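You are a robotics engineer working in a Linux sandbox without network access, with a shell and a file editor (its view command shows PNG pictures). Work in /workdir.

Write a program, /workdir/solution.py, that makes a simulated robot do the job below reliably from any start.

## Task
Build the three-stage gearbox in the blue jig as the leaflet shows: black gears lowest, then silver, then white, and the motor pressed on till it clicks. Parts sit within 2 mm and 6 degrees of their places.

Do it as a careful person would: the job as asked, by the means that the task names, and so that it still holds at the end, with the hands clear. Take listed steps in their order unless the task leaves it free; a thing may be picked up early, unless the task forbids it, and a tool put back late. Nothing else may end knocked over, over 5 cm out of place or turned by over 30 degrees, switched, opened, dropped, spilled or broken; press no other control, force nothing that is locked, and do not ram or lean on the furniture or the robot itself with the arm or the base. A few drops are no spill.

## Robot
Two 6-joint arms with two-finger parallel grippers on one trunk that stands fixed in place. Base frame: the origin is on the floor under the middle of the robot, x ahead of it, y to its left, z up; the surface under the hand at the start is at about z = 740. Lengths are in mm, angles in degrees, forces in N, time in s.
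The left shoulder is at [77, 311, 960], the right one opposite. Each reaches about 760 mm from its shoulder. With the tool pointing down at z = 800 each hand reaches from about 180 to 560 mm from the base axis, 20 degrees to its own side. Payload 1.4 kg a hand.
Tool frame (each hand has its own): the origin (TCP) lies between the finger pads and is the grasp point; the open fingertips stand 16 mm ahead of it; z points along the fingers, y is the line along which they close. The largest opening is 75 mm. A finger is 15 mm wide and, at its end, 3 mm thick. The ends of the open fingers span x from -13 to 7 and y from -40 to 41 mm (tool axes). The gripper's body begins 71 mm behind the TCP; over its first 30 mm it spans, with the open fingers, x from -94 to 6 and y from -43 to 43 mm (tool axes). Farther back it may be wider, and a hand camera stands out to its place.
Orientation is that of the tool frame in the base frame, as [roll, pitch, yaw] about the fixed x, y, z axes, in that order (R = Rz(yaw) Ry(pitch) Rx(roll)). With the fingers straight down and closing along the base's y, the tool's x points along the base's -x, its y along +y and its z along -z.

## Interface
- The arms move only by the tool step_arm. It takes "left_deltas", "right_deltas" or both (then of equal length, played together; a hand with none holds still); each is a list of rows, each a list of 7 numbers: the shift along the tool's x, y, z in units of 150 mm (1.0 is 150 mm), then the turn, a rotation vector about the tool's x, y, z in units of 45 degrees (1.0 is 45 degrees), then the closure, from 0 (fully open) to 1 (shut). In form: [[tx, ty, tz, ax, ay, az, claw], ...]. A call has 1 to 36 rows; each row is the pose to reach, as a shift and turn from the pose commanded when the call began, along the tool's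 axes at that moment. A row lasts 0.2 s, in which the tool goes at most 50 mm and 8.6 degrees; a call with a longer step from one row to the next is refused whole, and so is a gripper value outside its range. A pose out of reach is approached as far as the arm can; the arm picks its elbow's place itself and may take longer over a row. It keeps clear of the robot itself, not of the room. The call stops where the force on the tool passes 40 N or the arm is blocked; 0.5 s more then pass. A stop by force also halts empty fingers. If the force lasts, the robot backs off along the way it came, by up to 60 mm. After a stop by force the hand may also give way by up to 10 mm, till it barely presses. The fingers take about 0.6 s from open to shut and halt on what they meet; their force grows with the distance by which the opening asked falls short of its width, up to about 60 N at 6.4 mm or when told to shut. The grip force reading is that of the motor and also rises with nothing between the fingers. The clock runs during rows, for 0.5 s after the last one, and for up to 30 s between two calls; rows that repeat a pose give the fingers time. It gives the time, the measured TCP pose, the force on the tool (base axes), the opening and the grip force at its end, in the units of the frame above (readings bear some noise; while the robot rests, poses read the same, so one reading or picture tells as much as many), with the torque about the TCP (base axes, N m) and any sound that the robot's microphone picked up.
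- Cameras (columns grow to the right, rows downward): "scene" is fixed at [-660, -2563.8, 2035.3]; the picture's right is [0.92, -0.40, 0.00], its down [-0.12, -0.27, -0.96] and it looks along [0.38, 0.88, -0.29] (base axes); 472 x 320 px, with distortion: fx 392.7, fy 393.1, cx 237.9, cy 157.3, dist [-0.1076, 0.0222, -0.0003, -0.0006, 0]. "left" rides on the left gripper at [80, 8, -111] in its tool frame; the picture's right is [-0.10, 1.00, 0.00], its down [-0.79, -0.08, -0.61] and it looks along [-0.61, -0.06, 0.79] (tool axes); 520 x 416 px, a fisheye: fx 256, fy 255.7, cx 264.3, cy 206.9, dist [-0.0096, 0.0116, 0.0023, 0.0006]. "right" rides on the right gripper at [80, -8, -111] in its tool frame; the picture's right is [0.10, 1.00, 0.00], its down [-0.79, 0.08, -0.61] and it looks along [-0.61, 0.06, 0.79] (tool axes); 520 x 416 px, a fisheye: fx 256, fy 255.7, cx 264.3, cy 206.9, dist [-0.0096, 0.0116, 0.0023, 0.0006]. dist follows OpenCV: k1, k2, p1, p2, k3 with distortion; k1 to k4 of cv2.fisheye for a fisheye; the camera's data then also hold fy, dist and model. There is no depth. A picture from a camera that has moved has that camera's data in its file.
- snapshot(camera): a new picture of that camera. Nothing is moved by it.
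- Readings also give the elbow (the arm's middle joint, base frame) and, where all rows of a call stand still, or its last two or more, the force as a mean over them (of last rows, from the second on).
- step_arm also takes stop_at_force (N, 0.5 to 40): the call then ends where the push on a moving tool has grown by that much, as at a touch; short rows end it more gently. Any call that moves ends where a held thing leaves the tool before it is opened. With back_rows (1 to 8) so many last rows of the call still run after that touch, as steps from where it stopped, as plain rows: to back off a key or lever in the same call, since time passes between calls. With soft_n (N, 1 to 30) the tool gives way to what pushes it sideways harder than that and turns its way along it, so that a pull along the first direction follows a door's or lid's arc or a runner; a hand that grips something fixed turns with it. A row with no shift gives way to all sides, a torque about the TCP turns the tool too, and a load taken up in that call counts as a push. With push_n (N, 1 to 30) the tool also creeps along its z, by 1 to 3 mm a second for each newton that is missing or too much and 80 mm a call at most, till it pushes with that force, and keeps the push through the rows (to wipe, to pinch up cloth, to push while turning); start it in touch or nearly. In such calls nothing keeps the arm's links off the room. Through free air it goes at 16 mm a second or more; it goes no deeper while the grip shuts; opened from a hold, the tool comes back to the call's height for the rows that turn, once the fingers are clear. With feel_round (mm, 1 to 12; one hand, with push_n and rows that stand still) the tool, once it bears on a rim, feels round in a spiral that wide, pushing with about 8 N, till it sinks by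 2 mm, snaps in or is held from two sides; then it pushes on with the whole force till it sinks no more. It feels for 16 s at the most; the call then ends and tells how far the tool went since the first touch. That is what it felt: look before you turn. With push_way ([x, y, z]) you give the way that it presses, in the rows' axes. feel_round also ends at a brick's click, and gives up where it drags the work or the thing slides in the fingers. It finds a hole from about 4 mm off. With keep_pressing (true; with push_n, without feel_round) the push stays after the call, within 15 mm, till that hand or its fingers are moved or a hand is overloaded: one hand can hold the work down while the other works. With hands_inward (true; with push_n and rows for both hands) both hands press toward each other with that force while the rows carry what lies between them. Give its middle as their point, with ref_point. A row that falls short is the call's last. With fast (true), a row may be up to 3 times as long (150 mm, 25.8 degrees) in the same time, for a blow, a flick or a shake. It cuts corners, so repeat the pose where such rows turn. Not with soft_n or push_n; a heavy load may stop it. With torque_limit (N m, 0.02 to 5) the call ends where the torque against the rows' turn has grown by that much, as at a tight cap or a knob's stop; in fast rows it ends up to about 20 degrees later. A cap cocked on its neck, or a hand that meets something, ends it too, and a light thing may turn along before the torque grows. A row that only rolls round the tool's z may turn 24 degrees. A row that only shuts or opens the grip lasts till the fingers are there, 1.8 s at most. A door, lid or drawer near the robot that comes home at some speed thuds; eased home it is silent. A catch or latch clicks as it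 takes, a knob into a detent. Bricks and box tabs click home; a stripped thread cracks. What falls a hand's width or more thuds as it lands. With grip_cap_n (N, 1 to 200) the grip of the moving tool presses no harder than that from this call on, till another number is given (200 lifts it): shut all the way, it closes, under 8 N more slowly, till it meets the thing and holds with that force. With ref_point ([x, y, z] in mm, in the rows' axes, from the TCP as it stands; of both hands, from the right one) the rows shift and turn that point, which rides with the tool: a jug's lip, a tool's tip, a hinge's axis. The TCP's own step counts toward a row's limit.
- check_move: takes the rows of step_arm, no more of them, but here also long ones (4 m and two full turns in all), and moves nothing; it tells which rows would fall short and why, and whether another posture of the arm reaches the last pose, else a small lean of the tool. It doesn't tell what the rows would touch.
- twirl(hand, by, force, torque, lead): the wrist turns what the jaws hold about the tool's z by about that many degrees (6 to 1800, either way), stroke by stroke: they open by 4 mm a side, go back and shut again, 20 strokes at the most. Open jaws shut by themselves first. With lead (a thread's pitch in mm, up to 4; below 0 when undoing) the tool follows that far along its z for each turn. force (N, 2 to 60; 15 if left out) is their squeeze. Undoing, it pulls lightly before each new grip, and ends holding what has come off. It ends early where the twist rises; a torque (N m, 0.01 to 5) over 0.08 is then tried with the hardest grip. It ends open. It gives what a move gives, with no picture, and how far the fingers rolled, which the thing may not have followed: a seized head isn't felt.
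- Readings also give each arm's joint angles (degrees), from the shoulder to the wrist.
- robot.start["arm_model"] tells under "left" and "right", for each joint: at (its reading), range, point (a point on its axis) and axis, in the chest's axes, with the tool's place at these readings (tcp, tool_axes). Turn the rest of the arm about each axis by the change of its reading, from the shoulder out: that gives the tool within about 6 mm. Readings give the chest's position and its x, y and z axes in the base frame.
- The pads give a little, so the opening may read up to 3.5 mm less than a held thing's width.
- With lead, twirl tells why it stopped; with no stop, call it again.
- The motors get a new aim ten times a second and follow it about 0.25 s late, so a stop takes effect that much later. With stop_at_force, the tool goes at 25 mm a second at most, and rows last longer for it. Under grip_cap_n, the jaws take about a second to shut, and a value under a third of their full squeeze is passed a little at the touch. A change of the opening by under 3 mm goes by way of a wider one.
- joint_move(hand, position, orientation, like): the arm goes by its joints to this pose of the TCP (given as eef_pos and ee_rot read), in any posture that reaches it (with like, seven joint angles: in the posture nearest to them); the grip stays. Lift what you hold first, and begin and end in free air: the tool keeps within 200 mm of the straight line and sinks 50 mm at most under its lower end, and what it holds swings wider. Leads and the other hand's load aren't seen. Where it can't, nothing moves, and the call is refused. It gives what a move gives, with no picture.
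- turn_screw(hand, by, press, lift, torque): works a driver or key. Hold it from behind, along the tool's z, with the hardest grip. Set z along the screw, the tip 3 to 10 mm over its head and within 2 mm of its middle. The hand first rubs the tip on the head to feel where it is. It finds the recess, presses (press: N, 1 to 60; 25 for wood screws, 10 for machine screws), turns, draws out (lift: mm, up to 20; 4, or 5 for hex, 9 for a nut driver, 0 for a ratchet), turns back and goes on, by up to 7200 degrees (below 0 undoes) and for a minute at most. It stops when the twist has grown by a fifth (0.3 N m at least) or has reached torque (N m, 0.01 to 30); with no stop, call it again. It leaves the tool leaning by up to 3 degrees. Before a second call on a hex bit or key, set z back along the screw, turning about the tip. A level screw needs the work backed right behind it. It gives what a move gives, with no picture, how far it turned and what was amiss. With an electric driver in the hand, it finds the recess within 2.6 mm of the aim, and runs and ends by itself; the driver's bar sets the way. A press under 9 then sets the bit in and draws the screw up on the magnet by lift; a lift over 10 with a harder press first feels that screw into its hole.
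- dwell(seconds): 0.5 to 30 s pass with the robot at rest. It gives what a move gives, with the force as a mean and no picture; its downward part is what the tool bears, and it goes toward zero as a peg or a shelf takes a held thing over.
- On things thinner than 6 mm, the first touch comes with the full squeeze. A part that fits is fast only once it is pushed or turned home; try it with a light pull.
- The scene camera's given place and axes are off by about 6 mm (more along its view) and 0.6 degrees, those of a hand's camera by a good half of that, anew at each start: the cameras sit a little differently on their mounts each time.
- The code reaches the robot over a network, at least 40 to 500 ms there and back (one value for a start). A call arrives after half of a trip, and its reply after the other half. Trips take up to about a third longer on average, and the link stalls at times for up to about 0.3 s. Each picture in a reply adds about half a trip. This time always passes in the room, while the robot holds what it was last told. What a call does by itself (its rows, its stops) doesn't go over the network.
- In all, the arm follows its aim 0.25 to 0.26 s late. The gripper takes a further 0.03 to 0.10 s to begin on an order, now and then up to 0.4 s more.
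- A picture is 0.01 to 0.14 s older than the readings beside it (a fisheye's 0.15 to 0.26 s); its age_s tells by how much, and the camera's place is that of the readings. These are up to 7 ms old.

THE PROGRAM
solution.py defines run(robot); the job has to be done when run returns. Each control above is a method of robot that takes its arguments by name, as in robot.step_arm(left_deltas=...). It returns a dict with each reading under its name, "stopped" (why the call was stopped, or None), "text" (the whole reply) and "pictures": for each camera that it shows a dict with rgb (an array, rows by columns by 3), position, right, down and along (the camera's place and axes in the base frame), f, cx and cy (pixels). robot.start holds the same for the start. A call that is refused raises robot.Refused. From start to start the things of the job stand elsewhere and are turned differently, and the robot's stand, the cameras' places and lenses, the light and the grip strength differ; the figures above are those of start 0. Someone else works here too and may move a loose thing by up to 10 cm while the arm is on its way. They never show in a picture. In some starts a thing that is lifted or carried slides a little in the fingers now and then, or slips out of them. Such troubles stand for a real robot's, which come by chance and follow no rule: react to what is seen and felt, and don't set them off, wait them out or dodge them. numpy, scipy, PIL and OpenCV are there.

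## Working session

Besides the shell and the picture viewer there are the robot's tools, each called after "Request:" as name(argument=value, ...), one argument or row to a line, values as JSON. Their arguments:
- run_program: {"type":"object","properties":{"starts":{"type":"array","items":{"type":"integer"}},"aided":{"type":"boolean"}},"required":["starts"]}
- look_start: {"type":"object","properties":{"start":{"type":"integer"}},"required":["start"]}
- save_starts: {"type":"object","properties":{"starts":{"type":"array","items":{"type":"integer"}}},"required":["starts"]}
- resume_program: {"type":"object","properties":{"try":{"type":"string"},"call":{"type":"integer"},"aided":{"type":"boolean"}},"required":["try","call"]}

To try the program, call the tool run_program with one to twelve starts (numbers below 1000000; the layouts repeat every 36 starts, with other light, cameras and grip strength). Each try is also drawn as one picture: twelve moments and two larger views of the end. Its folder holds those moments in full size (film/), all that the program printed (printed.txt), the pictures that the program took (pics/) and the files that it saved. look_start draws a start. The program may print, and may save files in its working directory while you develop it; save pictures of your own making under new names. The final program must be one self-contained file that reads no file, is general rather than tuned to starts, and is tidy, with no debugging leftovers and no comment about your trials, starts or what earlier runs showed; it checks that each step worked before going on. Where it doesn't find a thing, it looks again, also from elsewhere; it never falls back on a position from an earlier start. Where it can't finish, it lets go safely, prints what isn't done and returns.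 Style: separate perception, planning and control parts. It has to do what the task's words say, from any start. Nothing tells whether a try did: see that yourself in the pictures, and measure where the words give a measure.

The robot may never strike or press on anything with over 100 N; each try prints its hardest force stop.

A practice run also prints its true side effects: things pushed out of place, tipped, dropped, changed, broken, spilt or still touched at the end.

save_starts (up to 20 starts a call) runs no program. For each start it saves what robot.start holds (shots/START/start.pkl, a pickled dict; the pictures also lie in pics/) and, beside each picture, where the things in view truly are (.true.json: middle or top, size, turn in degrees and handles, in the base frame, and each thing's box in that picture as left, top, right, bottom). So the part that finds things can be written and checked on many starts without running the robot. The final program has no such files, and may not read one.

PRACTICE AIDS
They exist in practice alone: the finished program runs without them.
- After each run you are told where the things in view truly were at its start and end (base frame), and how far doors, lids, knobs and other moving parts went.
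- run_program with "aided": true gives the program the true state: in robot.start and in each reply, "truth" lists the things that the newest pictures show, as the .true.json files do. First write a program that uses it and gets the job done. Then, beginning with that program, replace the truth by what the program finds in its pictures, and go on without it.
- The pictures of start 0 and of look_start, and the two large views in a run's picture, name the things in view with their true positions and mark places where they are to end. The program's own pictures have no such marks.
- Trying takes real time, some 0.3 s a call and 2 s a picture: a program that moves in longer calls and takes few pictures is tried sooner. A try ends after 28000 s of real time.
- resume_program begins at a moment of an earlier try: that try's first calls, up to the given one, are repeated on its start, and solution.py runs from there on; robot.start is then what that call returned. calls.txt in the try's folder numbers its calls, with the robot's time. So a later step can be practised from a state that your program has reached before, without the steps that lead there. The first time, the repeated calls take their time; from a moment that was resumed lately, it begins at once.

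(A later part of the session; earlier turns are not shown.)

```bash
cd /workdir; grep -n "PRINT" runs/033_start125/trace.txt | cut -c1-120; awk '/== STEP 1 /,/== STEP 2 /' runs/033_start125/trace.txt | grep -v "see [a-z_]* \(jig\)" | cut -c1-170 | head -70
```

```text
18:  95  PRINT The cover is tried again: the fingers did not close on it.
26: 107  PRINT The cover is tried again: it is not under the hand.
40: 175  PRINT The cover is tried again: it is not to be found.
213: 395  PRINT The black planet 3 is tried again: the fingers did not close on it.
598: 778  PRINT The white planet 2 has not gone home.
645: 816  PRINT The white planet 2 has not gone home.
657: 828  PRINT The white planet 2 is tried again: the fingers did not close on it.
678: 839  PRINT The white planet 2 has not gone home.
833: 988  PRINT The gearbox is built.
834: 989  PRINT calls 989 pics 188 real 2542 cpu 123
  74 == STEP 1 cover clock 138 cpu 11 []
  74   plan cover 0.23 [591.3 271.1 753.1] yaw 90.0 tilt 62.0 left pitch 36 cost 100.0  RAKE
  78      see inspect cover 0.57/0  [605.8 271.  745.5] yaw 71.8 tilt 26.7 TRUE ge [605.0, 273.0] z720 yaw 108 tilt 62
  78   plan cover 0.35 [605.8 271.  745.5] yaw 71.8 tilt 26.7 left pitch 24 cost 11.2 RELAY [ 380. -280.  740.] yaw 0.0 tilt 0.0 
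  80      settle 1.70 in 0 [ 0.53 -0.04 -4.   -0.28 -0.25 -0.09] [ 0.53 -0.04 -4.   -0.28 -0.25 -0.09]
  82      see pick cover 0.47/13  [605.1 271.5 743.8] yaw 71.7 tilt 26.9 TRUE ge [605.0, 275.0] z724 yaw 106 tilt 62
  83      settle 0.90 in 0 [ 0.1   0.12 -2.34 -0.13  0.26  0.13] [ 0.1   0.12 -2.34 -0.13  0.26  0.13]
  84     dip 10.3 -> 5.4  lack 0.35
  88      settle 0.80 in 4 [ 2.25 -1.26  3.12 -0.58 -0.33 -0.05] [ 0.81 -0.7   2.14 -0.14  0.03 -2.39]
  89     dip 5.8 -> 2.0  lack 0.46
  90      settle 0.87 in 1 [ 1.45 -1.59  4.12 -0.42 -0.2  -2.51] [ 1.07 -0.73  3.52 -0.11 -0.09 -2.37]
  91     dip 4.5 -> 1.7  lack 0.52
  92      settle 0.66 in 0 [-0.26 -0.64 -0.43 -0.38 -0.09  0.04] [-0.26 -0.64 -0.43 -0.38 -0.09  0.04]
  93     dip 8.4 -> 6.6  lack 0.56
  94     grip 51.5 -> 67.1 [614.59 280.92 785.59]
  95     grip 72.0 -> 72.0 [614.75 280.69 785.7 ]
  95  PRINT The cover is tried again: the fingers did not close on it.
  95  RECOVER {'regrip': False} False
  96     grip 72.0 -> 72.0 [614.86 280.92 785.99]
 100   plan cover 0.45 [585.3 274.  763.1] yaw 30.0 tilt 62.0 left pitch 24 cost 100.0  RAKE
 103      see inspect cover 0.69/2  [587.8 274.7 757. ] yaw 154.5 tilt 59.3 TRUE ge [603.0, 279.0] z719 yaw 103 tilt 61
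 103   plan cover 0.56 [587.8 274.7 757. ] yaw 154.5 tilt 59.3 left pitch 55 cost 75.8 RELAY [ 364.4 -326.1  757. ] yaw 154.5 tilt 59.3 
 105      settle 0.69 in 0 [ 0.19 -0.64 -0.42 -0.28 -0.15 -0.21] [ 0.19 -0.64 -0.42 -0.28 -0.15 -0.21]
 107      see pick cover 0.35/8 BAD [587.8 274.7 757. ] yaw 154.5 tilt 59.3 TRUE ge [600.0, 286.0] z711 yaw 101 tilt 62
 107  PRINT The cover is tried again: it is not under the hand.
 107  RECOVER {'regrip': False} False
 108     grip 72.0 -> 72.0 [609.06 293.   790.72]
 112   plan cover 0.56 [587.3 279.  754.2] yaw 94.9 tilt 62.0 left pitch 27 cost 100.0  RAKE
 115      see inspect cover 0.83/1  [587.  279.6 754.4] yaw 101.4 tilt 61.6 TRUE ge [600.0, 286.0] z711 yaw 101 tilt 62
 115   plan cover 0.53 [587.  279.6 754.4] yaw 101.4 tilt 61.6 left pitch 21 cost 100.0  RAKE
 117     grip 0.0 -> 0.0 [601.58 289.24 856.05]
 118      settle 0.45 in 0 [-0.9   0.11 -2.36  0.07 -0.02  0.05] [-0.9   0.11 -2.36  0.07 -0.02  0.05]
 119     dip 20.3 -> 17.7 [601.54 288.77 807.25] lack 0.56
 122     grip 75.0 -> 74.9 [562.07 268.54 850.59]
 125   plan cover 0.15 [591.7 276.1 740. ] yaw 75.0 tilt 0.0 left pitch 22 cost 1.9  
 128      see inspect cover 0.96/42 BAD [588.7 272.7 739.1] yaw 74.8 tilt 7.2 TRUE ge [585.0, 274.0] z734 yaw 80 tilt 18
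 137   GONE cover [591.73 276.09 759.5 ] TRUE ge [585.0, 274.0] z734 yaw 80 tilt 18
 137  SURVEY
 175  PRINT The cover is tried again: it is not to be found.
 175  RECOVER {'regrip': False} False
 175  SURVEY
 215   plan cover 0.23 [592.7 274.  740. ] yaw 90.0 tilt 0.0 left pitch 22 cost 7.5  
 218      see inspect cover 0.96/13  [580.6 276.4 747. ] yaw 80.0 tilt 17.0 TRUE ge [585.0, 274.0] z734 yaw 80 tilt 18
 218   plan cover 0.38 [580.6 276.4 747. ] yaw 80.0 tilt 17.0 left pitch 21 cost 8.6  
 220      settle 0.85 in 0 [ 1.01 -0.4   0.91 -0.06 -0.36 -0.04] [ 1.01 -0.4   0.91 -0.06 -0.36 -0.04]
 222      see pick cover 0.94/1  [580.6 276.2 747.1] yaw 80.0 tilt 17.1 TRUE ge [585.0, 274.0] z734 yaw 80 tilt 18
 223      settle 0.63 in 1 [ 0.46 -0.8  -1.08  0.16 -0.02 -0.02] [ 0.5  -0.03 -0.23  0.65  0.12 -1.32]
 224     dip 8.2 -> 11.1  lack 0.47
 225      settle 0.74 in 0 [ 0.33 -0.23  2.68 -0.03 -0.2  -0.06] [ 0.33 -0.23  2.68 -0.03 -0.2  -0.06]
 226     dip 5.4 -> 6.3  lack 0.39
 227     grip 51.5 -> 56.9 [587.88 274.24 788.2 ]
 227     take cover tips 24.4
 231      held cover 0.89/2 0.89  [-0.7 -0.2 -0.9 -0.2  0.4 -0.5] [472.5  44.6 803.4] yaw 88.7 tilt 0.7 TRUE ge [472.0, 47.0] z803 yaw 89 tilt 1
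 231    hover 14 [0. 0.] 0 q [-38.  43.  64.  60. -32. -63.]
 234      settle 0.48 in 2 [ 1.18  0.5  -0.8   0.23 -0.06  0.13] [-0.76  0.48 -2.05  0.    0.61  0.05]
 236      held cover 0.83/1 0.83  [-0.3 -0.1  0.1 -0.1  0.1 -0.2] [478.8  48.4 782.2] yaw 89.8 tilt 1.0 TRUE ge [479.0, 51.0] z781 yaw 91 tilt 1
 237      settle 0.33 in 1 [-1.31 -0.85 -2.24  0.04  0.59  0.13] [-0.41  0.44 -1.56  0.38  0.3   0.26]
 238     dip 10.6 -> 8.6 [  0.7   -0.87 -10.87   0.    -0.16   0.28] lack 0.39
 238    hover 5.5 [0. 0.] 0 q [-38.  46.  66.  54. -33. -64.]
 244      settle 1.37 in 6 [ 1.85 -1.76 -1.36 -0.3  -0.55  0.28] [ 0.52 -0.25 -2.14  0.18 -0.12 -0.07]
 245     dip 11.2 -> 11.1 [ 1.33 -0.46 -0.57 -0.05 -0.49 -0.03] lack 0.39
 246     grip 66.0 -> 65.8 [470.82  46.49 804.87]
 249    SEAT cover 0.93/0.6 [-1.21 -0.34  0.59  0.21  0.04  0.73] [475.9  48.6 762. ] yaw 89.9 tilt 0.0 TRUE ge [475.0, 50.0] z762 yaw 91 tilt 0
 249 == STEP 2 bearing clock 404 cpu 56 []
```

```bash
cd /workdir; sed -n '205,213p;562,700p' runs/033_start125/trace.txt | grep -v "see [a-z_]* \(jig\|silver ring\)" | cut -c1-175
```

```text
 388     dip 7.0 -> 0.2 [ 681.62 -265.66  759.05] lack -0.10
 388     floor 3.4
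 390      settle 0.76 in 1 [ 2.39 -1.07  5.81  0.02 -0.59  0.05] [-0.24 -0.65  0.38  0.19  0.14  0.33]
 391     dip 7.5 -> 0.7  lack 0.05
 392      settle 0.56 in 1 [ 0.13 -0.91  1.17  0.21  0.05  0.29] [ 0.04 -0.28  1.21  0.93  0.07 -0.51]
 393     dip 6.8 -> 4.3  lack 0.12
 394     grip 8.5 -> 9.5 [ 676.11 -265.85  759.83]
 395     grip 29.0 -> 29.5 [ 676.31 -265.39  760.17]
 395  PRINT The black planet 3 is tried again: the fingers did not close on it.
 746      see hover planet 0.00/inf BAD
 746      see hover carrier 0.58/4  [477.   47.9 819.6] yaw 2.6 tilt 0.2 TRUE pl [475.0, 49.0] z820 yaw -88 tilt 0
 746      held planet 0.80/7 0.84 SLID [ 0.3 -0.1  2.4 -1.2 -2.7  0. ] [470.3  60.8 851.6] yaw 124.4 tilt 3.3 TRUE wh [474.0, 60.0] z844 yaw 122 tilt 4
 752      settle 0.81 in 6 [-1.02  0.07 -4.03  2.23  1.95 -1.76] [ 0.78 -0.32  1.87  2.87  0.77 -3.18]
 753     dip 7.1 -> 3.5 [ 0.24  0.16 -8.09  2.89  0.89 -3.2 ] lack 0.01
 755     press 5 [-0.23 -0.3  -8.01  2.74  0.96 -3.26] False
 756    hover 9.5 [0. 0.] 0 q [-30.  27.  92.  26.  -1.  -7.]
 759      settle 0.65 in 3 [ 0.77 -0.21 -4.54  2.66  0.65 -3.25] [-0.49  0.69 -2.46  1.31  1.57  1.15]
 761      see hover planet 0.00/inf BAD
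 761      see hover carrier 0.56/9  [475.8  48.7 819.5] yaw 1.6 tilt 0.2 TRUE pl [473.0, 50.0] z820 yaw -83 tilt 0
 761      held planet 0.56/2 0.81 SLID [-0.3  0.1 -2.5  0.8  1.5 -0. ] [469.5  59.4 847.8] yaw 121.4 tilt 0.9 TRUE wh [475.0, 58.0] z842 yaw 119 tilt 3
 764      settle 0.35 in 3 [-1.15  2.34 -0.28  0.67  0.07  0.17] [ 0.05  0.21  0.77 -0.1  -0.15  0.85]
 765     dip 8.2 -> 6.7 [ 0.36 -0.14 -5.89 -0.29 -0.43  0.82] lack 0.01
 767      settle 0.78 in 2 [ 0.98 -0.2  -1.57 -0.43 -0.49 -0.87] [ 0.51 -0.1  -1.88 -0.64 -0.24 -0.41]
 768     dip 3.7 -> 0.5 [-0.13 -0.51 -5.63 -0.56 -0.26  1.24] lack 0.01
 769     grip 21.0 -> 21.0 [463.01  65.22 849.78]
 772      see has_gone_home planet 0.79/7 
 772      see has_gone_home carrier 0.55/2  [474.1  48.9 819.5] yaw 1.6 tilt 0.2 TRUE pl [472.0, 50.0] z820 yaw -81 tilt 0
 772      see has_gone_home planet 0.57/1 
 772    SEAT planet 0.85/4.4 [ 3.04 -1.77  2.92 -0.02  2.85 -0.07] [466.   62.5 834.1] yaw 121.4 tilt 0.2 TRUE wh [472.0, 60.0] z834 yaw 118 tilt 0
 775      see has_gone_home planet 0.67/3 
 775      see has_gone_home carrier 0.61/19  [474.7  48.3 819.5] yaw 2.4 tilt 0.2 TRUE pl [472.0, 50.0] z820 yaw -81 tilt 0
 775      see has_gone_home planet 0.45/1 BAD
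 775    SEAT planet 0.78/7.0 [ 2.96 -4.    6.57 -1.35  2.2  -0.02] [466.3  62.1 834. ] yaw 122.4 tilt 0.2 TRUE wh [472.0, 60.0] z834 yaw 118 tilt 0
 778      see has_gone_home planet 0.60/4 
 778      see has_gone_home carrier 0.66/2  [474.7  48.3 819.5] yaw 2.6 tilt 0.1 TRUE pl [472.0, 50.0] z820 yaw -81 tilt 0
 778      see has_gone_home planet 0.48/2 
 778    SEAT planet 0.75/7.0 [ 5.66 -3.8   1.01 -0.96  4.18  0.  ] [466.6  62.1 833.9] yaw 122.5 tilt 0.1 TRUE wh [472.0, 60.0] z834 yaw 118 tilt 0
 778  PRINT The white planet 2 has not gone home.
 778   plan planet 0.87 [469.   60.7 837. ] yaw 121.3 tilt 3.0 left pitch 12 cost 0.7  
 781      see inspect planet 0.81/1  [470.3  60.  839.9] yaw 121.3 tilt 4.3 TRUE wh [472.0, 60.0] z834 yaw 118 tilt 0
 781   plan planet 0.87 [470.3  60.  839.9] yaw 121.3 tilt 4.3 left pitch 12 cost 1.0  
 784      see inspect planet 0.86/1  [470.   61.6 841. ] yaw 121.3 tilt 3.4 TRUE wh [472.0, 60.0] z834 yaw 118 tilt 0
 784   plan planet 0.87 [470.   61.6 841. ] yaw 121.3 tilt 3.4 left pitch 12 cost 0.8  
 785      settle 1.06 in 0 [-0.09 -1.11  2.99 -0.24 -0.34 -0.12] [-0.09 -1.11  2.99 -0.24 -0.34 -0.12]
 787      see pick planet 0.67/3  [470.   61.  840.2] yaw 121.3 tilt 2.1 TRUE wh [472.0, 60.0] z834 yaw 118 tilt 0
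 788      settle 0.67 in 1 [-0.82 -1.73  0.06 -0.27 -1.38 -0.13] [ 0.23 -0.48  0.19  0.34 -1.83 -0.05]
 789     dip 7.8 -> 10.0  lack -0.07
 790     grip 8.5 -> 13.3 [469.28  63.27 856.46]
 790     take planet tips -0.3
 794      see insert planet 0.00/inf BAD
 794      see insert carrier 0.61/3  [474.5  48.4 819.5] yaw 2.4 tilt 0.1 TRUE pl [472.0, 50.0] z820 yaw -80 tilt 0
 794      held planet 0.94/3 0.94  [-1.2  0.6 -0.6 -0.6 -1.2  0. ] [465.7  63.3 852.4] yaw 122.7 tilt 1.1 TRUE wh [468.0, 64.0] z847 yaw 103 tilt 2
 794    hover 9.5 [0. 0.] 0 q [-29.  46.  50.  72.   1.  -2.]
 798      settle 0.36 in 3 [-0.61 -0.83 -1.41  0.18 -0.09 -0.24] [-0.49  0.26 -1.74  0.95 -0.39 -2.11]
 800      see hover planet 0.00/inf BAD
 800      see hover carrier 0.63/2  [474.5  48.4 819.5] yaw 2.4 tilt 0.1 TRUE pl [472.0, 50.0] z820 yaw -80 tilt 0
 800      held planet 0.89/1 0.95  [-0.  -0.  -0.2 -0.3 -0.5 -0. ] [466.8  60.1 849. ] yaw 124.4 tilt 1.5 TRUE wh [469.0, 60.0] z844 yaw 105 tilt 2
 802      settle 0.32 in 2 [ 0.04  1.3  -1.51  1.28  0.14 -2.04] [-0.37  0.13 -1.49  1.13  0.18 -1.19]
 803     dip 10.4 -> 7.0 [-1.98  0.91 -7.92  1.13  0.33 -1.16] lack -0.07
 805     press 5 [-1.84  0.62 -4.42  0.94  0.1  -1.17] False
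 806      settle 0.26 in 1 [ 0.25  0.98 -0.04  0.84  0.03 -3.65] [-0.13  0.1  -0.44  0.64  0.15 -2.35]
 807     grip 21.0 -> 21.0 [467.78  62.51 856.15]
 810      see has_gone_home planet 0.74/12 
 810      see has_gone_home carrier 0.66/5  [473.1  48.7 819.5] yaw 5.8 tilt 0.2 TRUE pl [471.0, 50.0] z820 yaw -78 tilt 0
 810      see has_gone_home planet 0.38/7 BAD
 810    SEAT planet 0.83/6.2 [ 3.87  0.85  5.25  1.62  4.67 -0.22] [463.8  61.7 834. ] yaw 125.8 tilt 0.2 TRUE wh [470.0, 62.0] z834 yaw 103 tilt 0
 813      see has_gone_home planet 0.57/3 
 813      see has_gone_home carrier 0.51/12  [473.5  48.4 819.5] yaw 6.1 tilt 0.1 TRUE pl [471.0, 50.0] z820 yaw -78 tilt 0
 813      see has_gone_home planet 0.45/7 BAD
 813    SEAT planet 0.74/6.2 [ 3.98 -1.54  5.04 -3.07  1.82 -0.07] [464.1  61.3 834. ] yaw 126.1 tilt 0.1 TRUE wh [470.0, 62.0] z834 yaw 103 tilt 0
 816      see has_gone_home planet 0.62/9 
 816      see has_gone_home carrier 0.60/2  [473.6  48.4 819.5] yaw 6.0 tilt 0.1 TRUE pl [471.0, 50.0] z820 yaw -78 tilt 0
 816      see has_gone_home planet 0.39/1 BAD
 816    SEAT planet 0.90/7.3 [ 7.31 -0.78  1.06  1.81 -1.55 -0.14] [464.2  61.3 834. ] yaw 126.0 tilt 0.1 TRUE wh [470.0, 62.0] z834 yaw 103 tilt 0
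 816  PRINT The white planet 2 has not gone home.
 816   plan planet 0.87 [471.5  60.6 835.1] yaw 125.9 tilt 2.4 left pitch 15 cost 2.7  
 819      see inspect planet 0.68/2  [471.   61.3 838.5] yaw 125.9 tilt 3.0 TRUE wh [470.0, 62.0] z834 yaw 103 tilt 0
 819   plan planet 0.87 [471.   61.3 838.5] yaw 125.9 tilt 3.0 left pitch 16 cost 0.7  
 822      see inspect planet 0.78/3  [468.6  62.8 840.5] yaw 125.9 tilt 1.7 TRUE wh [470.0, 62.0] z834 yaw 103 tilt 0
 822   plan planet 0.87 [468.6  62.8 840.5] yaw 125.9 tilt 1.7 left pitch 16 cost 0.7  
 823      settle 0.51 in 0 [-0.24 -0.42  0.74 -0.15 -0.28 -0.18] [-0.24 -0.42  0.74 -0.15 -0.28 -0.18]
 825      see pick planet 0.83/3  [468.8  62.8 839.4] yaw 125.9 tilt 1.6 TRUE wh [470.0, 62.0] z834 yaw 103 tilt 0
 825      settle 0.44 in 0 [-0.36  0.16 -2.51 -0.96  0.16 -0.17] [-0.36  0.16 -2.51 -0.96  0.16 -0.17]
 826     dip 10.5 -> 8.6  lack -0.01
 827     grip 8.5 -> 8.3 [466.87  63.7  859.52]
 828     grip 29.0 -> 29.4 [466.76  63.33 859.61]
 828  PRINT The white planet 2 is tried again: the fingers did not close on it.
 828  RECOVER {'regrip': True} False
 829     grip 29.0 -> 29.4 [466.86  63.59 859.61]
 833      see has_gone_home planet 0.62/3 
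 833      see has_gone_home carrier 0.57/4  [473.8  48.1 819.5] yaw 6.1 tilt 0.1 TRUE pl [472.0, 51.0] z820 yaw -84 tilt 0
 833      see has_gone_home planet 0.39/2 BAD
 833    SEAT planet 0.83/7.7 [ 5.47  1.13  5.84  1.52  2.08 -0.1 ] [464.4  61.1 834. ] yaw 126.1 tilt 0.1 TRUE wh [472.0, 62.0] z834 yaw 97 tilt 0
 836      see has_gone_home planet 0.67/5 
 836      see has_gone_home carrier 0.63/8  [474.   48.2 819.5] yaw 6.0 tilt 0.1 TRUE pl [472.0, 51.0] z820 yaw -84 tilt 0
 836      see has_gone_home planet 0.41/1 BAD
 836    SEAT planet 0.78/7.1 [ 4.45 -0.98  6.05 -0.81  2.98 -0.04] [464.7  61.1 834. ] yaw 126.0 tilt 0.1 TRUE wh [472.0, 62.0] z834 yaw 97 tilt 0
 839      see has_gone_home planet 0.70/1 
 839      see has_gone_home carrier 0.55/5  [474.2  48.2 819.5] yaw 5.8 tilt 0.1 TRUE pl [472.0, 51.0] z820 yaw -84 tilt 0
 839      see has_gone_home planet 0.40/2 BAD
 839    SEAT planet 0.65/8.2 [ 7.63  0.85  4.24  0.58  1.46 -0.13] [464.8  61.2 834. ] yaw 125.8 tilt 0.1 TRUE wh [472.0, 62.0] z834 yaw 97 tilt 0
 839  PRINT The white planet 2 has not gone home.
 839   plan planet 0.87 [469.9  62.2 839.8] yaw 126.0 tilt 2.7 right pitch 27 cost 3.7  
 843      see inspect planet 0.84/1  [469.8  60.3 836.2] yaw 126.0 tilt 2.6 TRUE wh [472.0, 62.0] z834 yaw 97 tilt 0
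 843   plan planet 0.87 [469.8  60.3 836.2] yaw 126.0 tilt 2.6 right pitch 27 cost 4.0  
 846      see inspect planet 0.87/1  [468.9  60.3 837.5] yaw 126.0 tilt 2.9 TRUE wh [472.0, 62.0] z834 yaw 97 tilt 0
 846   plan planet 0.87 [468.9  60.3 837.5] yaw 126.0 tilt 2.9 right pitch 26 cost 3.7  
 847      settle 1.67 in 0 [ 1.68 -0.65  3.36  0.4  -0.22 -0.26] [ 1.68 -0.65  3.36  0.4  -0.22 -0.26]
 849      see pick planet 0.95/5  [470.6  59.8 836.2] yaw 126.0 tilt 2.6 TRUE wh [472.0, 62.0] z834 yaw 97 tilt 0
 852      settle 0.67 in 3 [ 3.54 -1.96 -0.06  0.69 -0.39 -0.32] [ 0.37  0.05 -0.47  1.73  0.85 -0.53]
 853     dip 8.6 -> 6.2  lack 0.26
 854     grip 8.5 -> 13.2 [466.2   59.42 856.77]
 854     take planet tips 4.0
 858      see insert planet 0.80/7 
 858      see insert carrier 0.67/8  [474.   48.6 819.6] yaw 5.8 tilt 0.1 TRUE pl [472.0, 51.0] z820 yaw -83 tilt 0
 858      held planet 0.89/1 0.87  [ 0.6  0.3 -0.8  0.3 -0.5  0.1] [462.5  61.4 851.1] yaw 125.9 tilt 0.1 TRUE wh [463.0, 64.0] z849 yaw 112 tilt 2
 858    hover 9.5 [0. 0.] 0 q [41. 46. 53. 53.  0.  6.]
 861      settle 0.46 in 3 [ 2.84  0.8  -3.45  0.24 -0.35 -0.07] [-0.16 -0.41 -2.    0.99  0.9  -2.69]
 863      see hover planet 0.87/4 
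 863      see hover carrier 0.62/4  [473.9  48.7 819.7] yaw 5.7 tilt 0.1 TRUE pl [472.0, 51.0] z820 yaw -83 tilt 0
```

```bash
cd /workdir && ls src dev | head -100 && wc -l src/*.py && python3 dev/lint.py | grep -v unused
```

```text
dev:
a2.py
a3.py
arm.py
b1.py
b2.pkl
b2.py
base.py
benches.pkl
build.py
c1.py
c10.py
c11.py
c12.py
c2.py
c3.py
c4.py
c5.py
c6.py
c7.py
c8.py
c9.py
cal0.pkl
cal1.pkl
cal36.pkl
cal37.pkl
calibs.pkl
cam.py
close.pkl
colours.pkl
d1.py
d2.py
d3.py
d4.py
d5.py
drop.py
e1.py
e11.py
e12.py
e13.py
e2.py
e3.py
e4.py
e4b.py
e5.py
e6.py
e7.py
e8.py
e9.py
ed.py
edge.py
f1.py
f2.py
f3.py
f4.py
fin.py
fingers.pkl
fingers2.pkl
g1.py
g2.py
g3.py
g4.py
g5.py
g6.py
gfit.py
h1.py
h2.py
held.pkl
i1.py
i10.py
i11.py
i2.py
i3.py
i4.py
i5.py
i6.py
i7.py
i8.py
i9.py
j1.py
j2.py
k1.py
k1_026_start0.pkl
k1_026_start17.pkl
k2.py
k3.py
k4.py
k5.py
k6.py
k7.py
k8.py
k9.py
kin.py
l1.py
layouts.pkl
lib.py
lint.py
m1.py
m2.py
m3.py
   100 src/00_head.py
   144 src/10_solids.py
   161 src/11_things.py
    77 src/12_chain.py
    62 src/20_picture.py
   135 src/21_belief.py
   136 src/22_edges.py
   142 src/23_colours.py
   197 src/24_bench.py
   226 src/25_search.py
    77 src/30_space.py
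   215 src/31_planner.py
   262 src/40_arm.py
   570 src/50_job.py
  2504 total
once: ['run']
attrs: {'stop', 'Refused'}
long: []
```

```bash
cd /workdir && cat src/50_job.py
```

```text
# ================================================================ the job

@dataclass(eq=False)
class Seat:
    """Where a part belongs: at its home in the jig's frame, resting on the part in another seat.

    Coming down, the part meets a pin, a bore or a dowel at each of the entry heights. It is let
    go at the release height, and may then lie beside its home by the play, a twist.
    """
    name: str
    kind: Kind
    base: 'Seat'
    home: np.ndarray
    entries: tuple = ()
    release: float = 1.0
    play: tuple = (.3, .3, .2, .15, .15, .5)
    colour: str = None
    part: Thing = None

    @property
    def offset(self):
        return inverse(self.base.home) @ self.home

    @property
    def pose(self):
        return self.base.part.pose @ self.offset

    def mismatch(self, part):
        """How far a part's shade is from the colour that the seat needs."""
        darkest, lightest = PLANET_SHADES.get(self.colour, (-np.inf, np.inf))
        return max(darkest - part.shade, 0, part.shade - lightest)

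    def suits(self, part):
        """Whether a part may be one for this seat. A gear's colour is sure only from close by."""
        return part.kind is self.kind and not (part.inspected and self.mismatch(part))


def leaflet():
    """The jig and then the seats, in the order of the leaflet's steps. One pin of each disc points away from the robot."""
    pins = turn('z', -90)
    jig = Seat('jig', JIG, None, np.eye(4))
    housing = Seat('cover', COVER, jig, shift(z=22), (14, DOWEL_LENGTH))
    disc = Seat('spindle', SPINDLE, housing, pins @ shift(z=13), (46,), 3, (.3, .3, .2, .1, .1, 3))
    seats = [jig, housing, Seat('bearing', BEARING, housing, shift(z=51), (5,), 2), disc]
    for colour, ring, planet_height, ring_height in zip(PLANET_SHADES, RINGS, (64, 79, 94), (56, 74, 89)):
        if colour != 'black':
            home = pins @ shift(z=planet_height - 14.5)
            disc = Seat(f'carrier for the {colour} stage', CARRIER, jig, home, (9,), 4.5, (1, 1, .2, .2, .2, 3))
            seats.append(disc)
        for number, angle in enumerate(PIN_ANGLES, 1):
            home = pins @ turn('z', angle) @ shift(PIN_CIRCLE, 0, planet_height)
            seats.append(Seat(f'{colour} planet {number}', PLANET, disc, home, (PIN_LENGTH,), 3.5, (.4, .4, .3, .3, .3, 1), colour))
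        housing = Seat(ring.name, ring, housing, shift(z=ring_height), (planet_height + 9.5 - ring_height, DOWEL_LENGTH))
        seats.append(housing)
    return seats + [Seat('motor', MOTOR, housing, shift(z=95), (7,), 0)]


class Scout:
    """Takes the arms' cameras round the bench."""
    SURVEY = [(0, 310, 0), (-36, 330, 0), (-38, 500, 15), (-10, 500, 15), (20, 500, 15), (36, 310, 0)]
    JIG_VIEWS = [(240, 0, 10, 10), (220, 55, 15, 15), (200, 30, 30, 20), (220, -30, 30, 10), (230, -55, 10, 25), (250, 0, 0, 35)]

    def __init__(self, bench, arms, planner):
        self.bench, self.arms, self.planner = bench, arms, planner
        self.rounds = 0

    def park(self, arm):
        goal = arm.chain.solve(hand_pose(arm.chain, 65 * arm.side, 330, 980, 0))
        if abs(arm.q - goal).max() > 5:
            arm.move(*self.planner.route(arm, goal))

    def go(self, arm, q):
        """Takes an arm to a posture, with the other arm out of the way."""
        self.park(self.arms[arm is self.arms[0]])
        arm.move(*self.planner.route(arm, q), rest=2)

    def pictures(self, arm, postures):
        """A picture from each of the postures that the arm can get to."""
        for q in postures:
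            if q is None:
                continue
            try:
                self.go(arm, q)
            except Setback as setback:
                print(f'A view is left out: {setback}.')
            else:
                yield arm.picture()

    def survey(self):
        """Pictures of the whole bench, each time from other places."""
        swing, roll = wrap(12 * self.rounds, 36), 25 * (self.rounds % 2)
        self.rounds += 1
        return [picture for arm in self.arms for picture in self.pictures(arm, [
            arm.chain.solve(hand_pose(arm.chain, (azimuth + swing) * arm.side, radius, TABLE + 190, pitch, roll))
            for azimuth, radius, pitch in self.SURVEY])]

    def calibrate(self, arm, jig, earlier):
        """Learns an arm's errors, and the jig's place, from views of the jig all round."""
        pictures, seen = [picture for picture in earlier if picture.sensor is arm.sensor], 0
        for picture in self.pictures(arm, (self.planner.view(arm, jig.middle() + (0, 0, 10), *view) for view in self.JIG_VIEWS)):
            seen += self.bench.observe(picture, jig).good
            pictures.append(picture)
        if seen >= 3:
            self.bench.see_fingers(pictures)
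        return seen >= 3

    def find_jig(self, pictures):
        """Picks the jig from the pictures one by one, as the cameras do not agree yet."""
        options = []
        for picture in pictures:
            for guess in Finder(self.bench, [picture]).find([JIG]):
                options.append((guess.density * guess.gain, guess.thing.pose))
                self.bench.forget(guess.thing)
        if not options:
            return None
        pose = max(options, key=lambda option: option[0])[1]
        yaw = 90 + wrap(heading(pose[:3, 0]) - 90, 180)
        return self.bench.add(Thing(JIG, shift(*pose[:2, 3], TABLE) @ turn('z', yaw)), [15, 15, .1, .03, .03, 7])

    def explore(self):
        """Finds the jig, calibrates both arms on it, and finds everything else."""
        for _ in range(3):
            pictures = self.survey()
            jig = self.find_jig(pictures)
            if jig and all(self.calibrate(arm, jig, pictures) for arm in self.arms[::-1]):
                self.bench.table = Table()
                finder = Finder(self.bench, pictures)
                finder.find_fixtures(jig)
                finder.find_parts()
                if any(map(self.bench.lacks, PARTS)):
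                    Finder(self.bench, self.survey()).find_parts()
                return jig
            if jig:
                self.bench.forget(jig)
        raise Setback('the jig is not to be found')

    def look_round(self, point, kind):
        """Looks round a point from up to three sides, till no part of a kind is lacking."""
        arm = min(self.arms, key=lambda arm: length(point - arm.chain.base) - 60 * (length(point - arm.tool()[:3, 3]) < 200))
        point = np.r_[point[:2], TABLE]
        for picture in self.pictures(arm, (self.planner.view(arm, point, 290, roll, 5, 5) for roll in (0, 60, -60))):
            Finder(self.bench, [picture]).find_parts()
            if not self.bench.lacks(kind):
                return

    def look_everywhere(self, kind):
        """Finds all loose parts anew. If one of a kind is still lacking, mirages and fallen parts get a chance."""
        pictures = self.survey()
        for part in self.bench.loose_parts():
            self.bench.forget(part)
        finder = Finder(self.bench, pictures)
        finder.find_parts()
        if self.bench.lacks(kind):
            self.bench.mirages.clear()
            self.bench.fallen.add(kind)
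            finder.find_parts()


class Fitter:
    """Takes parts from the bench and fits them, one at a time."""
    TRIES, HOVER, SINK, SQUEEZE = 10, 4.0, 5.0, 6.5
    PROBES = [(0, 0, 0), (0, 0, 0), (-1.6, 0, 0), (1.6, 0, 0), (0, 1.6, 0), (0, -1.6, 0), (0, 0, 3), (0, 0, -3)]
    HAND_WEIGHTS = (1, 1, .1, .25, .25, .15)

    def __init__(self, bench, planner, scout, seats):
        self.bench, self.planner, self.scout, self.seats = bench, planner, scout, seats
        self.arm, self.part, self.handicaps = scout.arms[0], None, np.zeros(2)

    @property
    def holding(self):
        return bool(self.part and self.part.holder)

    @property
    def stack(self):
        return [seat.part for seat in self.seats if seat.part]

    def housing(self):
        """The top part of the housing, or the bare jig."""
        return [thing for thing in self.stack if thing.kind.period == 180][-1]

    def on_stack(self, part):
        return length((part.middle() - self.stack[0].middle())[:2]) < 32

    def fit(self, seat):
        """Fits a part to its seat, trying again after each setback, and then rather with the other arm."""
        setbacks, self.handicaps = 0, np.zeros(2)
        for tries in range(self.TRIES):
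            try:
                if setbacks:
                    self.recover(seat, regrip=setbacks > 1 or seat.kind is PLANET)
                if not self.holding and not (self.part and self.part.fitted):
                    setbacks = 0
                    self.fetch(seat, wary=tries % 3 == 2)
                inserting = self.holding
                if inserting:
                    self.insert(seat)
                if self.has_gone_home(felt=inserting and 'thud' not in self.arm.heard):
                    seat.part, self.part = self.part, None
                    return
                print(f'The {seat.name} has not gone home.')
                setbacks = 0
            except Setback as setback:
                print(f'The {seat.name} is tried again: {setback}.')
                setbacks += 1
            self.handicaps[self.scout.arms.index(self.arm)] += 2 * tries
        raise Setback(f'the {seat.name} could not be fitted')

    def recover(self, seat, regrip):
        """Backs the working hand off. A part that it does not hold is looked for anew: at its
        seat if it was last over the stack, otherwise round where it was."""
        arm, part = self.arm, self.part
        if not part:
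            return
        arm.grip(arm.asked_opening)
        if self.holding and arm.opening < part.kind.width - 4:
            self.let_go(Planner.RELEASE_GAP)
        if arm.tool()[2, 3] < TABLE + 190:
            arm.rise(35 if self.holding else max(35, part.highest() + 25 - arm.fingertips()[2]))
        if self.holding:
            if regrip:
                self.set_down(self.planner.spare_pose(arm, part))
        elif self.on_stack(part):
            self.bench.put(part, seat.base.part, seat.offset, seat.play)
        else:
            if not part.inspected:
                self.bench.mirages.append(part)
            self.lose_part()

    def lose_part(self):
        """Forgets where the part was, and looks round that place for it."""
        part, self.part = self.part, None
        self.bench.forget(part)
        self.bench.fallen |= {PLANET} & {part.kind}
        self.scout.look_round(part.middle(), part.kind)

    # ------------------------------------------------------------ fetching a part

    def candidates(self, seat):
        """The loose parts that may be for a seat, the likeliest first. The darkest gears go first."""
        return sorted(filter(seat.suits, self.bench.loose_parts()), key=lambda part: (
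            not self.on_stack(part), seat.mismatch(part) > 0.3, part.shade * bool(seat.colour) - 0.25 * (part is self.part)))

    def fetch(self, seat, wary):
        """Ends with the part for a seat in a hand, gripped in a way that suits the seat.
        The arm that has had a look at it is favoured, more so with each look."""
        relays, seen, handicaps, rounds = 0, None, self.handicaps.copy(), self.scout.rounds
        for _ in range(20):
            if not self.candidates(seat) and self.scout.rounds < rounds + 2:
                self.part = None
                self.scout.look_everywhere(seat.kind)
            if not self.candidates(seat):
                raise Setback('it is not to be found')
            part = self.part = self.candidates(seat)[0]
            plan = self.planner.plan(part, shift(z=seat.release) @ seat.pose, handicaps, relays, wary)
            arm = self.arm = plan.arm
            self.planner.failed.append(part.pose @ plan.grasp)
            if self.approach(plan.grasp, unseen=part is not seen):
                again, seen = part.inspected, self.inspect()
                handicaps = handicaps * again + (2 + 10 * again) * np.array([other is not arm for other in self.scout.arms])
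            elif plan.stroke is not None:
                self.rake(plan)
                wary = False
            else:
                self.pick(plan.grasp)
                if plan.relay is not None:
                    self.set_down(plan.relay)
                    relays, seen, handicaps = relays + 1, None, np.zeros(2)
            self.planner.failed.pop()
            if self.holding:
                return
        raise Setback('it could not be taken')

    def approach(self, grasp, unseen):
        """Takes the hand over the part, and returns whether a look at it is due. A part that is
        hidden from there, or a gear that may lie on its side, is first looked at from elsewhere."""
        arm, part, kind = self.arm, self.part, self.part.kind
        above = shift(z=max(42, kind.shape.height - kind.grip_height + 22)) @ part.pose @ grasp
        way = difference(above, arm.tool())
        arm.asked_opening = min(kind.width + Planner.PICK_GAP, Gripper.WIDEST)
        hidden = not self.on_stack(part) and self.bench.hidden_share((above @ arm.sensor.mount)[:3, 3], part) > 0.4
        in_doubt = unseen and (hidden or kind is PLANET and kind in self.bench.fallen)
        view = self.planner.clear_view(arm, part) if in_doubt else None
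        if unseen or length(way[:3]) > 12 or length(way[3:]) > 12:
            self.scout.go(arm, arm.aim(above) if view is None else view)
        return unseen or length(way[:3]) > 60 and not hidden

    def inspect(self):
        """Finds the part anew from close by, and returns it. If it has gone, it is looked for nearby."""
        part, picture = self.part, self.arm.picture()
        if self.on_stack(part):
            self.bench.loosen(part, Bench.LOOSE)
            if self.bench.observe(picture, part).good or part.inspected:
                return part
        self.bench.forget(part)
        self.part = Finder(self.bench, [picture]).find_near(part)
        if self.part:
            self.part.inspected = not (part.kind is PLANET and self.part.toppled())
        else:
            self.bench.mirages.append(part)
            self.scout.look_round(part.middle(), part.kind)
        return self.part

    def rake(self, plan):
        """Draws the part along with shut fingers, and looks where it has got to."""
        arm, part = self.arm, self.part
        start = part.pose @ plan.grasp
        arm.grip(0)
        arm.poise(start, arm.fingertips(), 10, self.HAND_WEIGHTS, 1.5, 4)
        arm.dip(arm.fingertips(), (arm.tool() - start)[2, 3] + 8)
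        arm.glide(shift(*plan.stroke - (0, 0, 8)) @ start, 0.1, free=False)
        arm.rise(50)
        arm.grip(Gripper.WIDEST)
        part.place = shift(*plan.stroke / 2) @ part.place
        self.lose_part()

    def pick(self, grasp):
        """Grips the part and lifts it. Flat parts leave little room, so the floor is felt for first."""
        arm, part, kind = self.arm, self.part, self.part.kind
        arm.poise(part.pose @ grasp, arm.fingertips(), 10, self.HAND_WEIGHTS, 2.5, 1)
        picture = arm.picture()
        if not self.bench.observe(picture, part, lenient=True).fair and self.bench.hidden_share(picture.eye, part) < 0.5:
            raise Setback('it is not under the hand')
        if kind in SMALL_PARTS and not self.on_stack(part) and not part.toppled():
            self.feel_floor(grasp)
        for tries in itertools.count():
            error = arm.error(part.pose @ grasp, arm.fingertips())
            if abs(error[2]) < kind.grip_slack and length(error[:2]) < 3.5:
                break
            if tries > 6:
                raise Setback('the fingers do not get down beside it')
            arm.poise(part.pose @ grasp, arm.fingertips(), 8, self.HAND_WEIGHTS, 0.9, 4)
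            arm.dip(arm.fingertips(), -arm.error(part.pose @ grasp, arm.fingertips())[2], free=True)
        arm.grip(kind.width - self.SQUEEZE)
        if not -3.5 < arm.opening - kind.width < 0.8:
            arm.grip(kind.width + Planner.PICK_GAP)
            raise Setback('the fingers did not close on it')
        self.bench.take(part, arm.sensor)
        arm.drive.load(kind.mass)
        arm.rise(55 if kind is SPINDLE else 30)

    def feel_floor(self, grasp):
        """Lowers the open fingers beside the part till they rest on the floor."""
        arm, part = self.arm, self.part
        arm.poise(shift(z=-part.kind.grip_height) @ part.pose @ grasp, arm.fingertips(), 11, self.HAND_WEIGHTS, 0.9, 4)
        arm.dip(arm.fingertips(), arm.fingertips()[2] - part.pose[2, 3] + 3)
        for depth in (7, 7, 10, 14, 18):
            before = arm.fingertips()[2]
            arm.dip(arm.fingertips(), depth)
            if before - 1.5 < arm.fingertips()[2] and -8 < arm.fingertips()[2] - part.pose[2, 3] < 4:
                self.bench.touch_floor(part, arm.sensor)
                return
        raise Setback('the fingers do not get down to the floor')

    def check_grip(self, picture):
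        """Finds the held part in a picture; it may have slid in the fingers, or out of them."""
        if self.arm.opening < self.part.kind.width - 4:
            raise Setback('it has slipped out of the fingers')
        self.bench.follow_grip(picture, self.part)

    def let_go(self, gap):
        """Opens the fingers by a gap."""
        part = self.part
        part.place, part.holder = part.pose, None
        self.arm.drive.load(0)
        self.arm.grip(part.kind.width + gap)

    def set_down(self, pose):
        """Lays the held part on the mat."""
        arm, part = self.arm, self.part
        self.scout.go(arm, arm.aim(shift(z=25) @ pose @ inverse(part.place)))
        self.check_grip(arm.picture())
        arm.poise(pose @ inverse(part.place), part.pose[:3, 3], self.HOVER + 1, (.2, .2, .15, .8, .8, .1), 0.9, 4)
        arm.dip(part.pose[:3, 3], (part.pose - pose)[2, 3] + self.SINK)
        self.let_go(Planner.PICK_GAP)
        part.place = shift(*(part.pose - pose)[:2, 3]) @ pose
        self.bench.belief.reset(part, np.diag(Bench.UPRIGHT ** 2))
        arm.rise(part.kind.shape.height - part.kind.grip_height + 20)

    # ------------------------------------------------------------ fitting it

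    def look_at_stack(self):
        """Takes a picture and learns from the jig, the top housing part and the top disc in it.
        While a disc is being filled, its gears show how it is turned."""
        picture, stack = self.arm.picture(), self.stack
        discs = [thing for thing in stack if thing.kind.period == 120]
        gears = stack[stack.index(discs[-1]) + 1:] if self.part.kind is PLANET else []
        for thing in dict.fromkeys([stack[0], self.housing(), *gears, *discs[-1:]]):
            self.bench.observe(picture, thing)
        return picture

    def insert(self, seat):
        """Takes the held part to its seat and lets it go there. A motor that has clicked on stays on."""
        arm, part = self.arm, self.part
        alike = turn('z', np.arange(0, 360, part.kind.period or 10))
        raised = shift(z=seat.release + 3) @ seat.pose
        part.place = part.place @ inverse(self.planner.best_pose(arm, part, raised @ alike, True)) @ raised
        top = max(thing.highest() for thing in self.stack)
        self.scout.go(arm, arm.aim(self.tool_over(seat, top - seat.pose[2, 3] + 12)))
        self.check_grip(self.look_at_stack())
        arm.heard = ''
        try:
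            for entry in seat.entries:
                self.enter(seat, entry)
            if part.kind is MOTOR:
                self.click_on()
            else:
                self.lower(seat)
        except Setback:
            if not arm.clicked:
                raise
        self.free_fingers()
        self.unsettle(seat.base, 5)
        self.bench.put(part, seat.base.part, seat.offset, seat.play)
        self.let_go(min(Planner.RELEASE_GAP, 0.4 * part.kind.width))
        arm.rise(part.kind.shape.height - part.kind.grip_height + 22)

    def free_fingers(self):
        """Lifts the fingertips out of the ring round a carrier: opened there, they would wedge in it."""
        arm, part = self.arm, self.part
        for _ in range(4 * (part.kind is CARRIER)):
            depth = self.housing().highest() - DOWEL_LENGTH - arm.fingertips()[2]
            if depth < -1:
                arm.grip(part.kind.width + Planner.RELEASE_GAP)
                if arm.opening > arm.asked_opening - 3:
                    return
                arm.grip(part.kind.width - self.SQUEEZE)
            arm.rise(max(depth + 2.5, 2), 0.1)

    def unsettle(self, seat, yaw):
        """Allows for a disc's having been pushed about within its play and turned, with its gears."""
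        if seat.kind.period == 120:
            self.bench.loosen(seat.part, (0.7 * seat.play[0], 0.7 * seat.play[1], 0, 0, 0, yaw))
            for rider in self.seats:
                if rider.base is seat and rider.part:
                    self.bench.put(rider.part, seat.part, rider.offset, rider.play)

    def tool_over(self, seat, height, aside=np.eye(4)):
        """The tool's pose that holds the part at a height over its seat, and a little aside in the seat's frame."""
        return shift(z=height) @ seat.pose @ aside @ inverse(self.part.place)

    def height(self, seat):
        return self.part.pose[2, 3] - seat.pose[2, 3]

    def tip(self):
        """The middle of the held part's face that meets the stack."""
        return apply(self.part.pose, (0, 0, {COVER: 25, MOTOR: 5}.get(self.part.kind, 0)))

    def weights(self, upward=0.15):
        """How much each of the six errors of the held part's pose matters."""
        tilt = 0.15 + self.part.kind.shape.radius / 150
        return 1, 1, upward, tilt, tilt, {0: .02, 120: .3, 180: .6}[self.part.kind.period]

    def hover(self, seat, entry, aside):
        """Brings the held part onto the shoulder's arc through an entry."""
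        if entry == seat.entries[0]:
            self.arm.poise(self.tool_over(seat, entry, aside), self.tip(), self.HOVER, self.weights(), 0.8, 3)
            self.check_grip(self.look_at_stack())
        self.arm.poise(self.tool_over(seat, entry, aside), self.tip(), self.HOVER, self.weights(), 0.45, 6)

    def enter(self, seat, entry):
        """Lowers the held part past an entry. If it stays on top, it is tried a little aside.
        A part that only binds on the dowels drops home when it is let go."""
        arm, dowels = self.arm, entry == DOWEL_LENGTH
        outward = turn('z', heading(self.tip() - arm.chain.base) - heading(seat.pose[:3, 0]))[:2, :2]
        inside = entry - min(2.5, entry / 3)
        for tries, (*offset, yaw) in enumerate(self.PROBES[:2 if dowels else 8 if seat.kind is MOTOR else 6]):
            if tries:
                self.unsettle(seat.base, 2)
                arm.rise(7, 0.1)
            self.hover(seat, entry, shift(*outward @ offset) @ turn('z', yaw))
            arm.dip(self.tip(), self.height(seat) - entry + self.SINK)
            if self.height(seat) > inside:
                arm.press(self.tip(), 5)
            if self.height(seat) < inside or arm.clicked:
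                return
            self.bench.touch(self.part, seat.base.part, seat.pose[2, 3] + entry - 0.4)
        if not dowels:
            raise Setback('it does not go in')

    def lower(self, seat):
        """Takes the part on down to its release height. What has play is drawn to the middle of it."""
        if self.height(seat) > seat.release + 10:
            self.arm.glide(self.tool_over(seat, seat.release), 0.06, free=False)
        self.sink(seat)
        if seat.kind in (SPINDLE, CARRIER, PLANET):
            goal = shift(z=seat.release + 1) @ self.stack[0].pose @ seat.home @ inverse(self.part.place)
            self.arm.settle(goal, self.tip(), np.diag(self.weights(upward=0.3)), 0.8, 3)
            self.sink(seat)
        if seat.kind is PLANET and self.height(seat) > seat.release + 2.7:
            raise Setback('it does not go down')

    def sink(self, seat):
        for _ in range(2):
            if self.height(seat) > seat.release + 2.5:
                self.arm.dip(self.tip(), self.height(seat) - seat.release + 1)

    def click_on(self):
        """Presses the motor on, harder each time, till it has clicked."""
        for force in (6, 12, 20):
            self.arm.press(self.tip(), force)
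            if self.arm.clicked:
                return
        raise Setback('it does not click')

    def has_gone_home(self, felt):
        """Looks whether the part sits in its seat; in doubt, from other sides too. The motor has
        to have clicked. A part that shows only faintly counts if it was felt to go in."""
        arm, part = self.arm, self.part
        if part.kind is MOTOR and arm.clicked:
            return True
        fits, offsets, allowed = [], [], {180: 1.8, 120: 3.0, 0: 3.6}[part.kind.period]
        least, glimpsed = (0.6, False) if part.kind is PLANET else (Fit.LEAST_SUPPORT, True)
        for roll in (0, 50, -50):
            if roll or not felt:
                view = self.planner.view(arm, part.middle(), 190, roll, 5, 20)
                if view is None:
                    continue
                self.scout.go(arm, view)
            picture = self.look_at_stack()
            if part.kind is PLANET:
                glimpsed |= self.bench.observe(picture, part).good
            fit, offset = self.bench.misplacement(picture, part)
            if fit.support > least:
                fits.append(fit)
                offsets.append(offset)
                if part.kind is not MOTOR and (felt or len(fits) > 1) and np.median(offsets) < allowed * (1 if roll else 0.8):
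                    return True
        if fits:
            part.place, part.fitted = max(fits, key=lambda fit: fit.support).pose, False
            self.bench.belief.reset(part, np.diag(Bench.LOOSE ** 2))
        elif felt and glimpsed:
            return True
        else:
            self.lose_part()
        return False

    def build(self):
        """Fills the seats that are still empty, in their order."""
        if not self.stack:
            self.seats[0].part = self.scout.explore()
        for seat in self.seats:
            if not seat.part:
                self.fit(seat)

    def withdraw(self):
        """Sets down what a hand may still hold, and takes both hands clear."""
        for _ in range(3):
            try:
                if self.holding:
                    self.recover(next(seat for seat in self.seats if not seat.part), regrip=True)
                for arm in self.scout.arms:
                    self.scout.park(arm)
                return
            except Setback as setback:
                print(f'The hands are not clear yet: {setback}.')


def run(robot):
    bench, seats = Bench(), leaflet()
    arms = [Arm(robot, name, bench.belief) for name in ('right', 'left')]
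    planner = Planner(bench, arms)
    fitter = Fitter(bench, planner, Scout(bench, arms, planner), seats)
    try:
        fitter.build()
        print('The gearbox is built.')
    except Setback as setback:
        print(f'Not finished: {setback}. Still to fit:', ', '.join(seat.name for seat in seats[1:] if not seat.part))
    fitter.withdraw()
```

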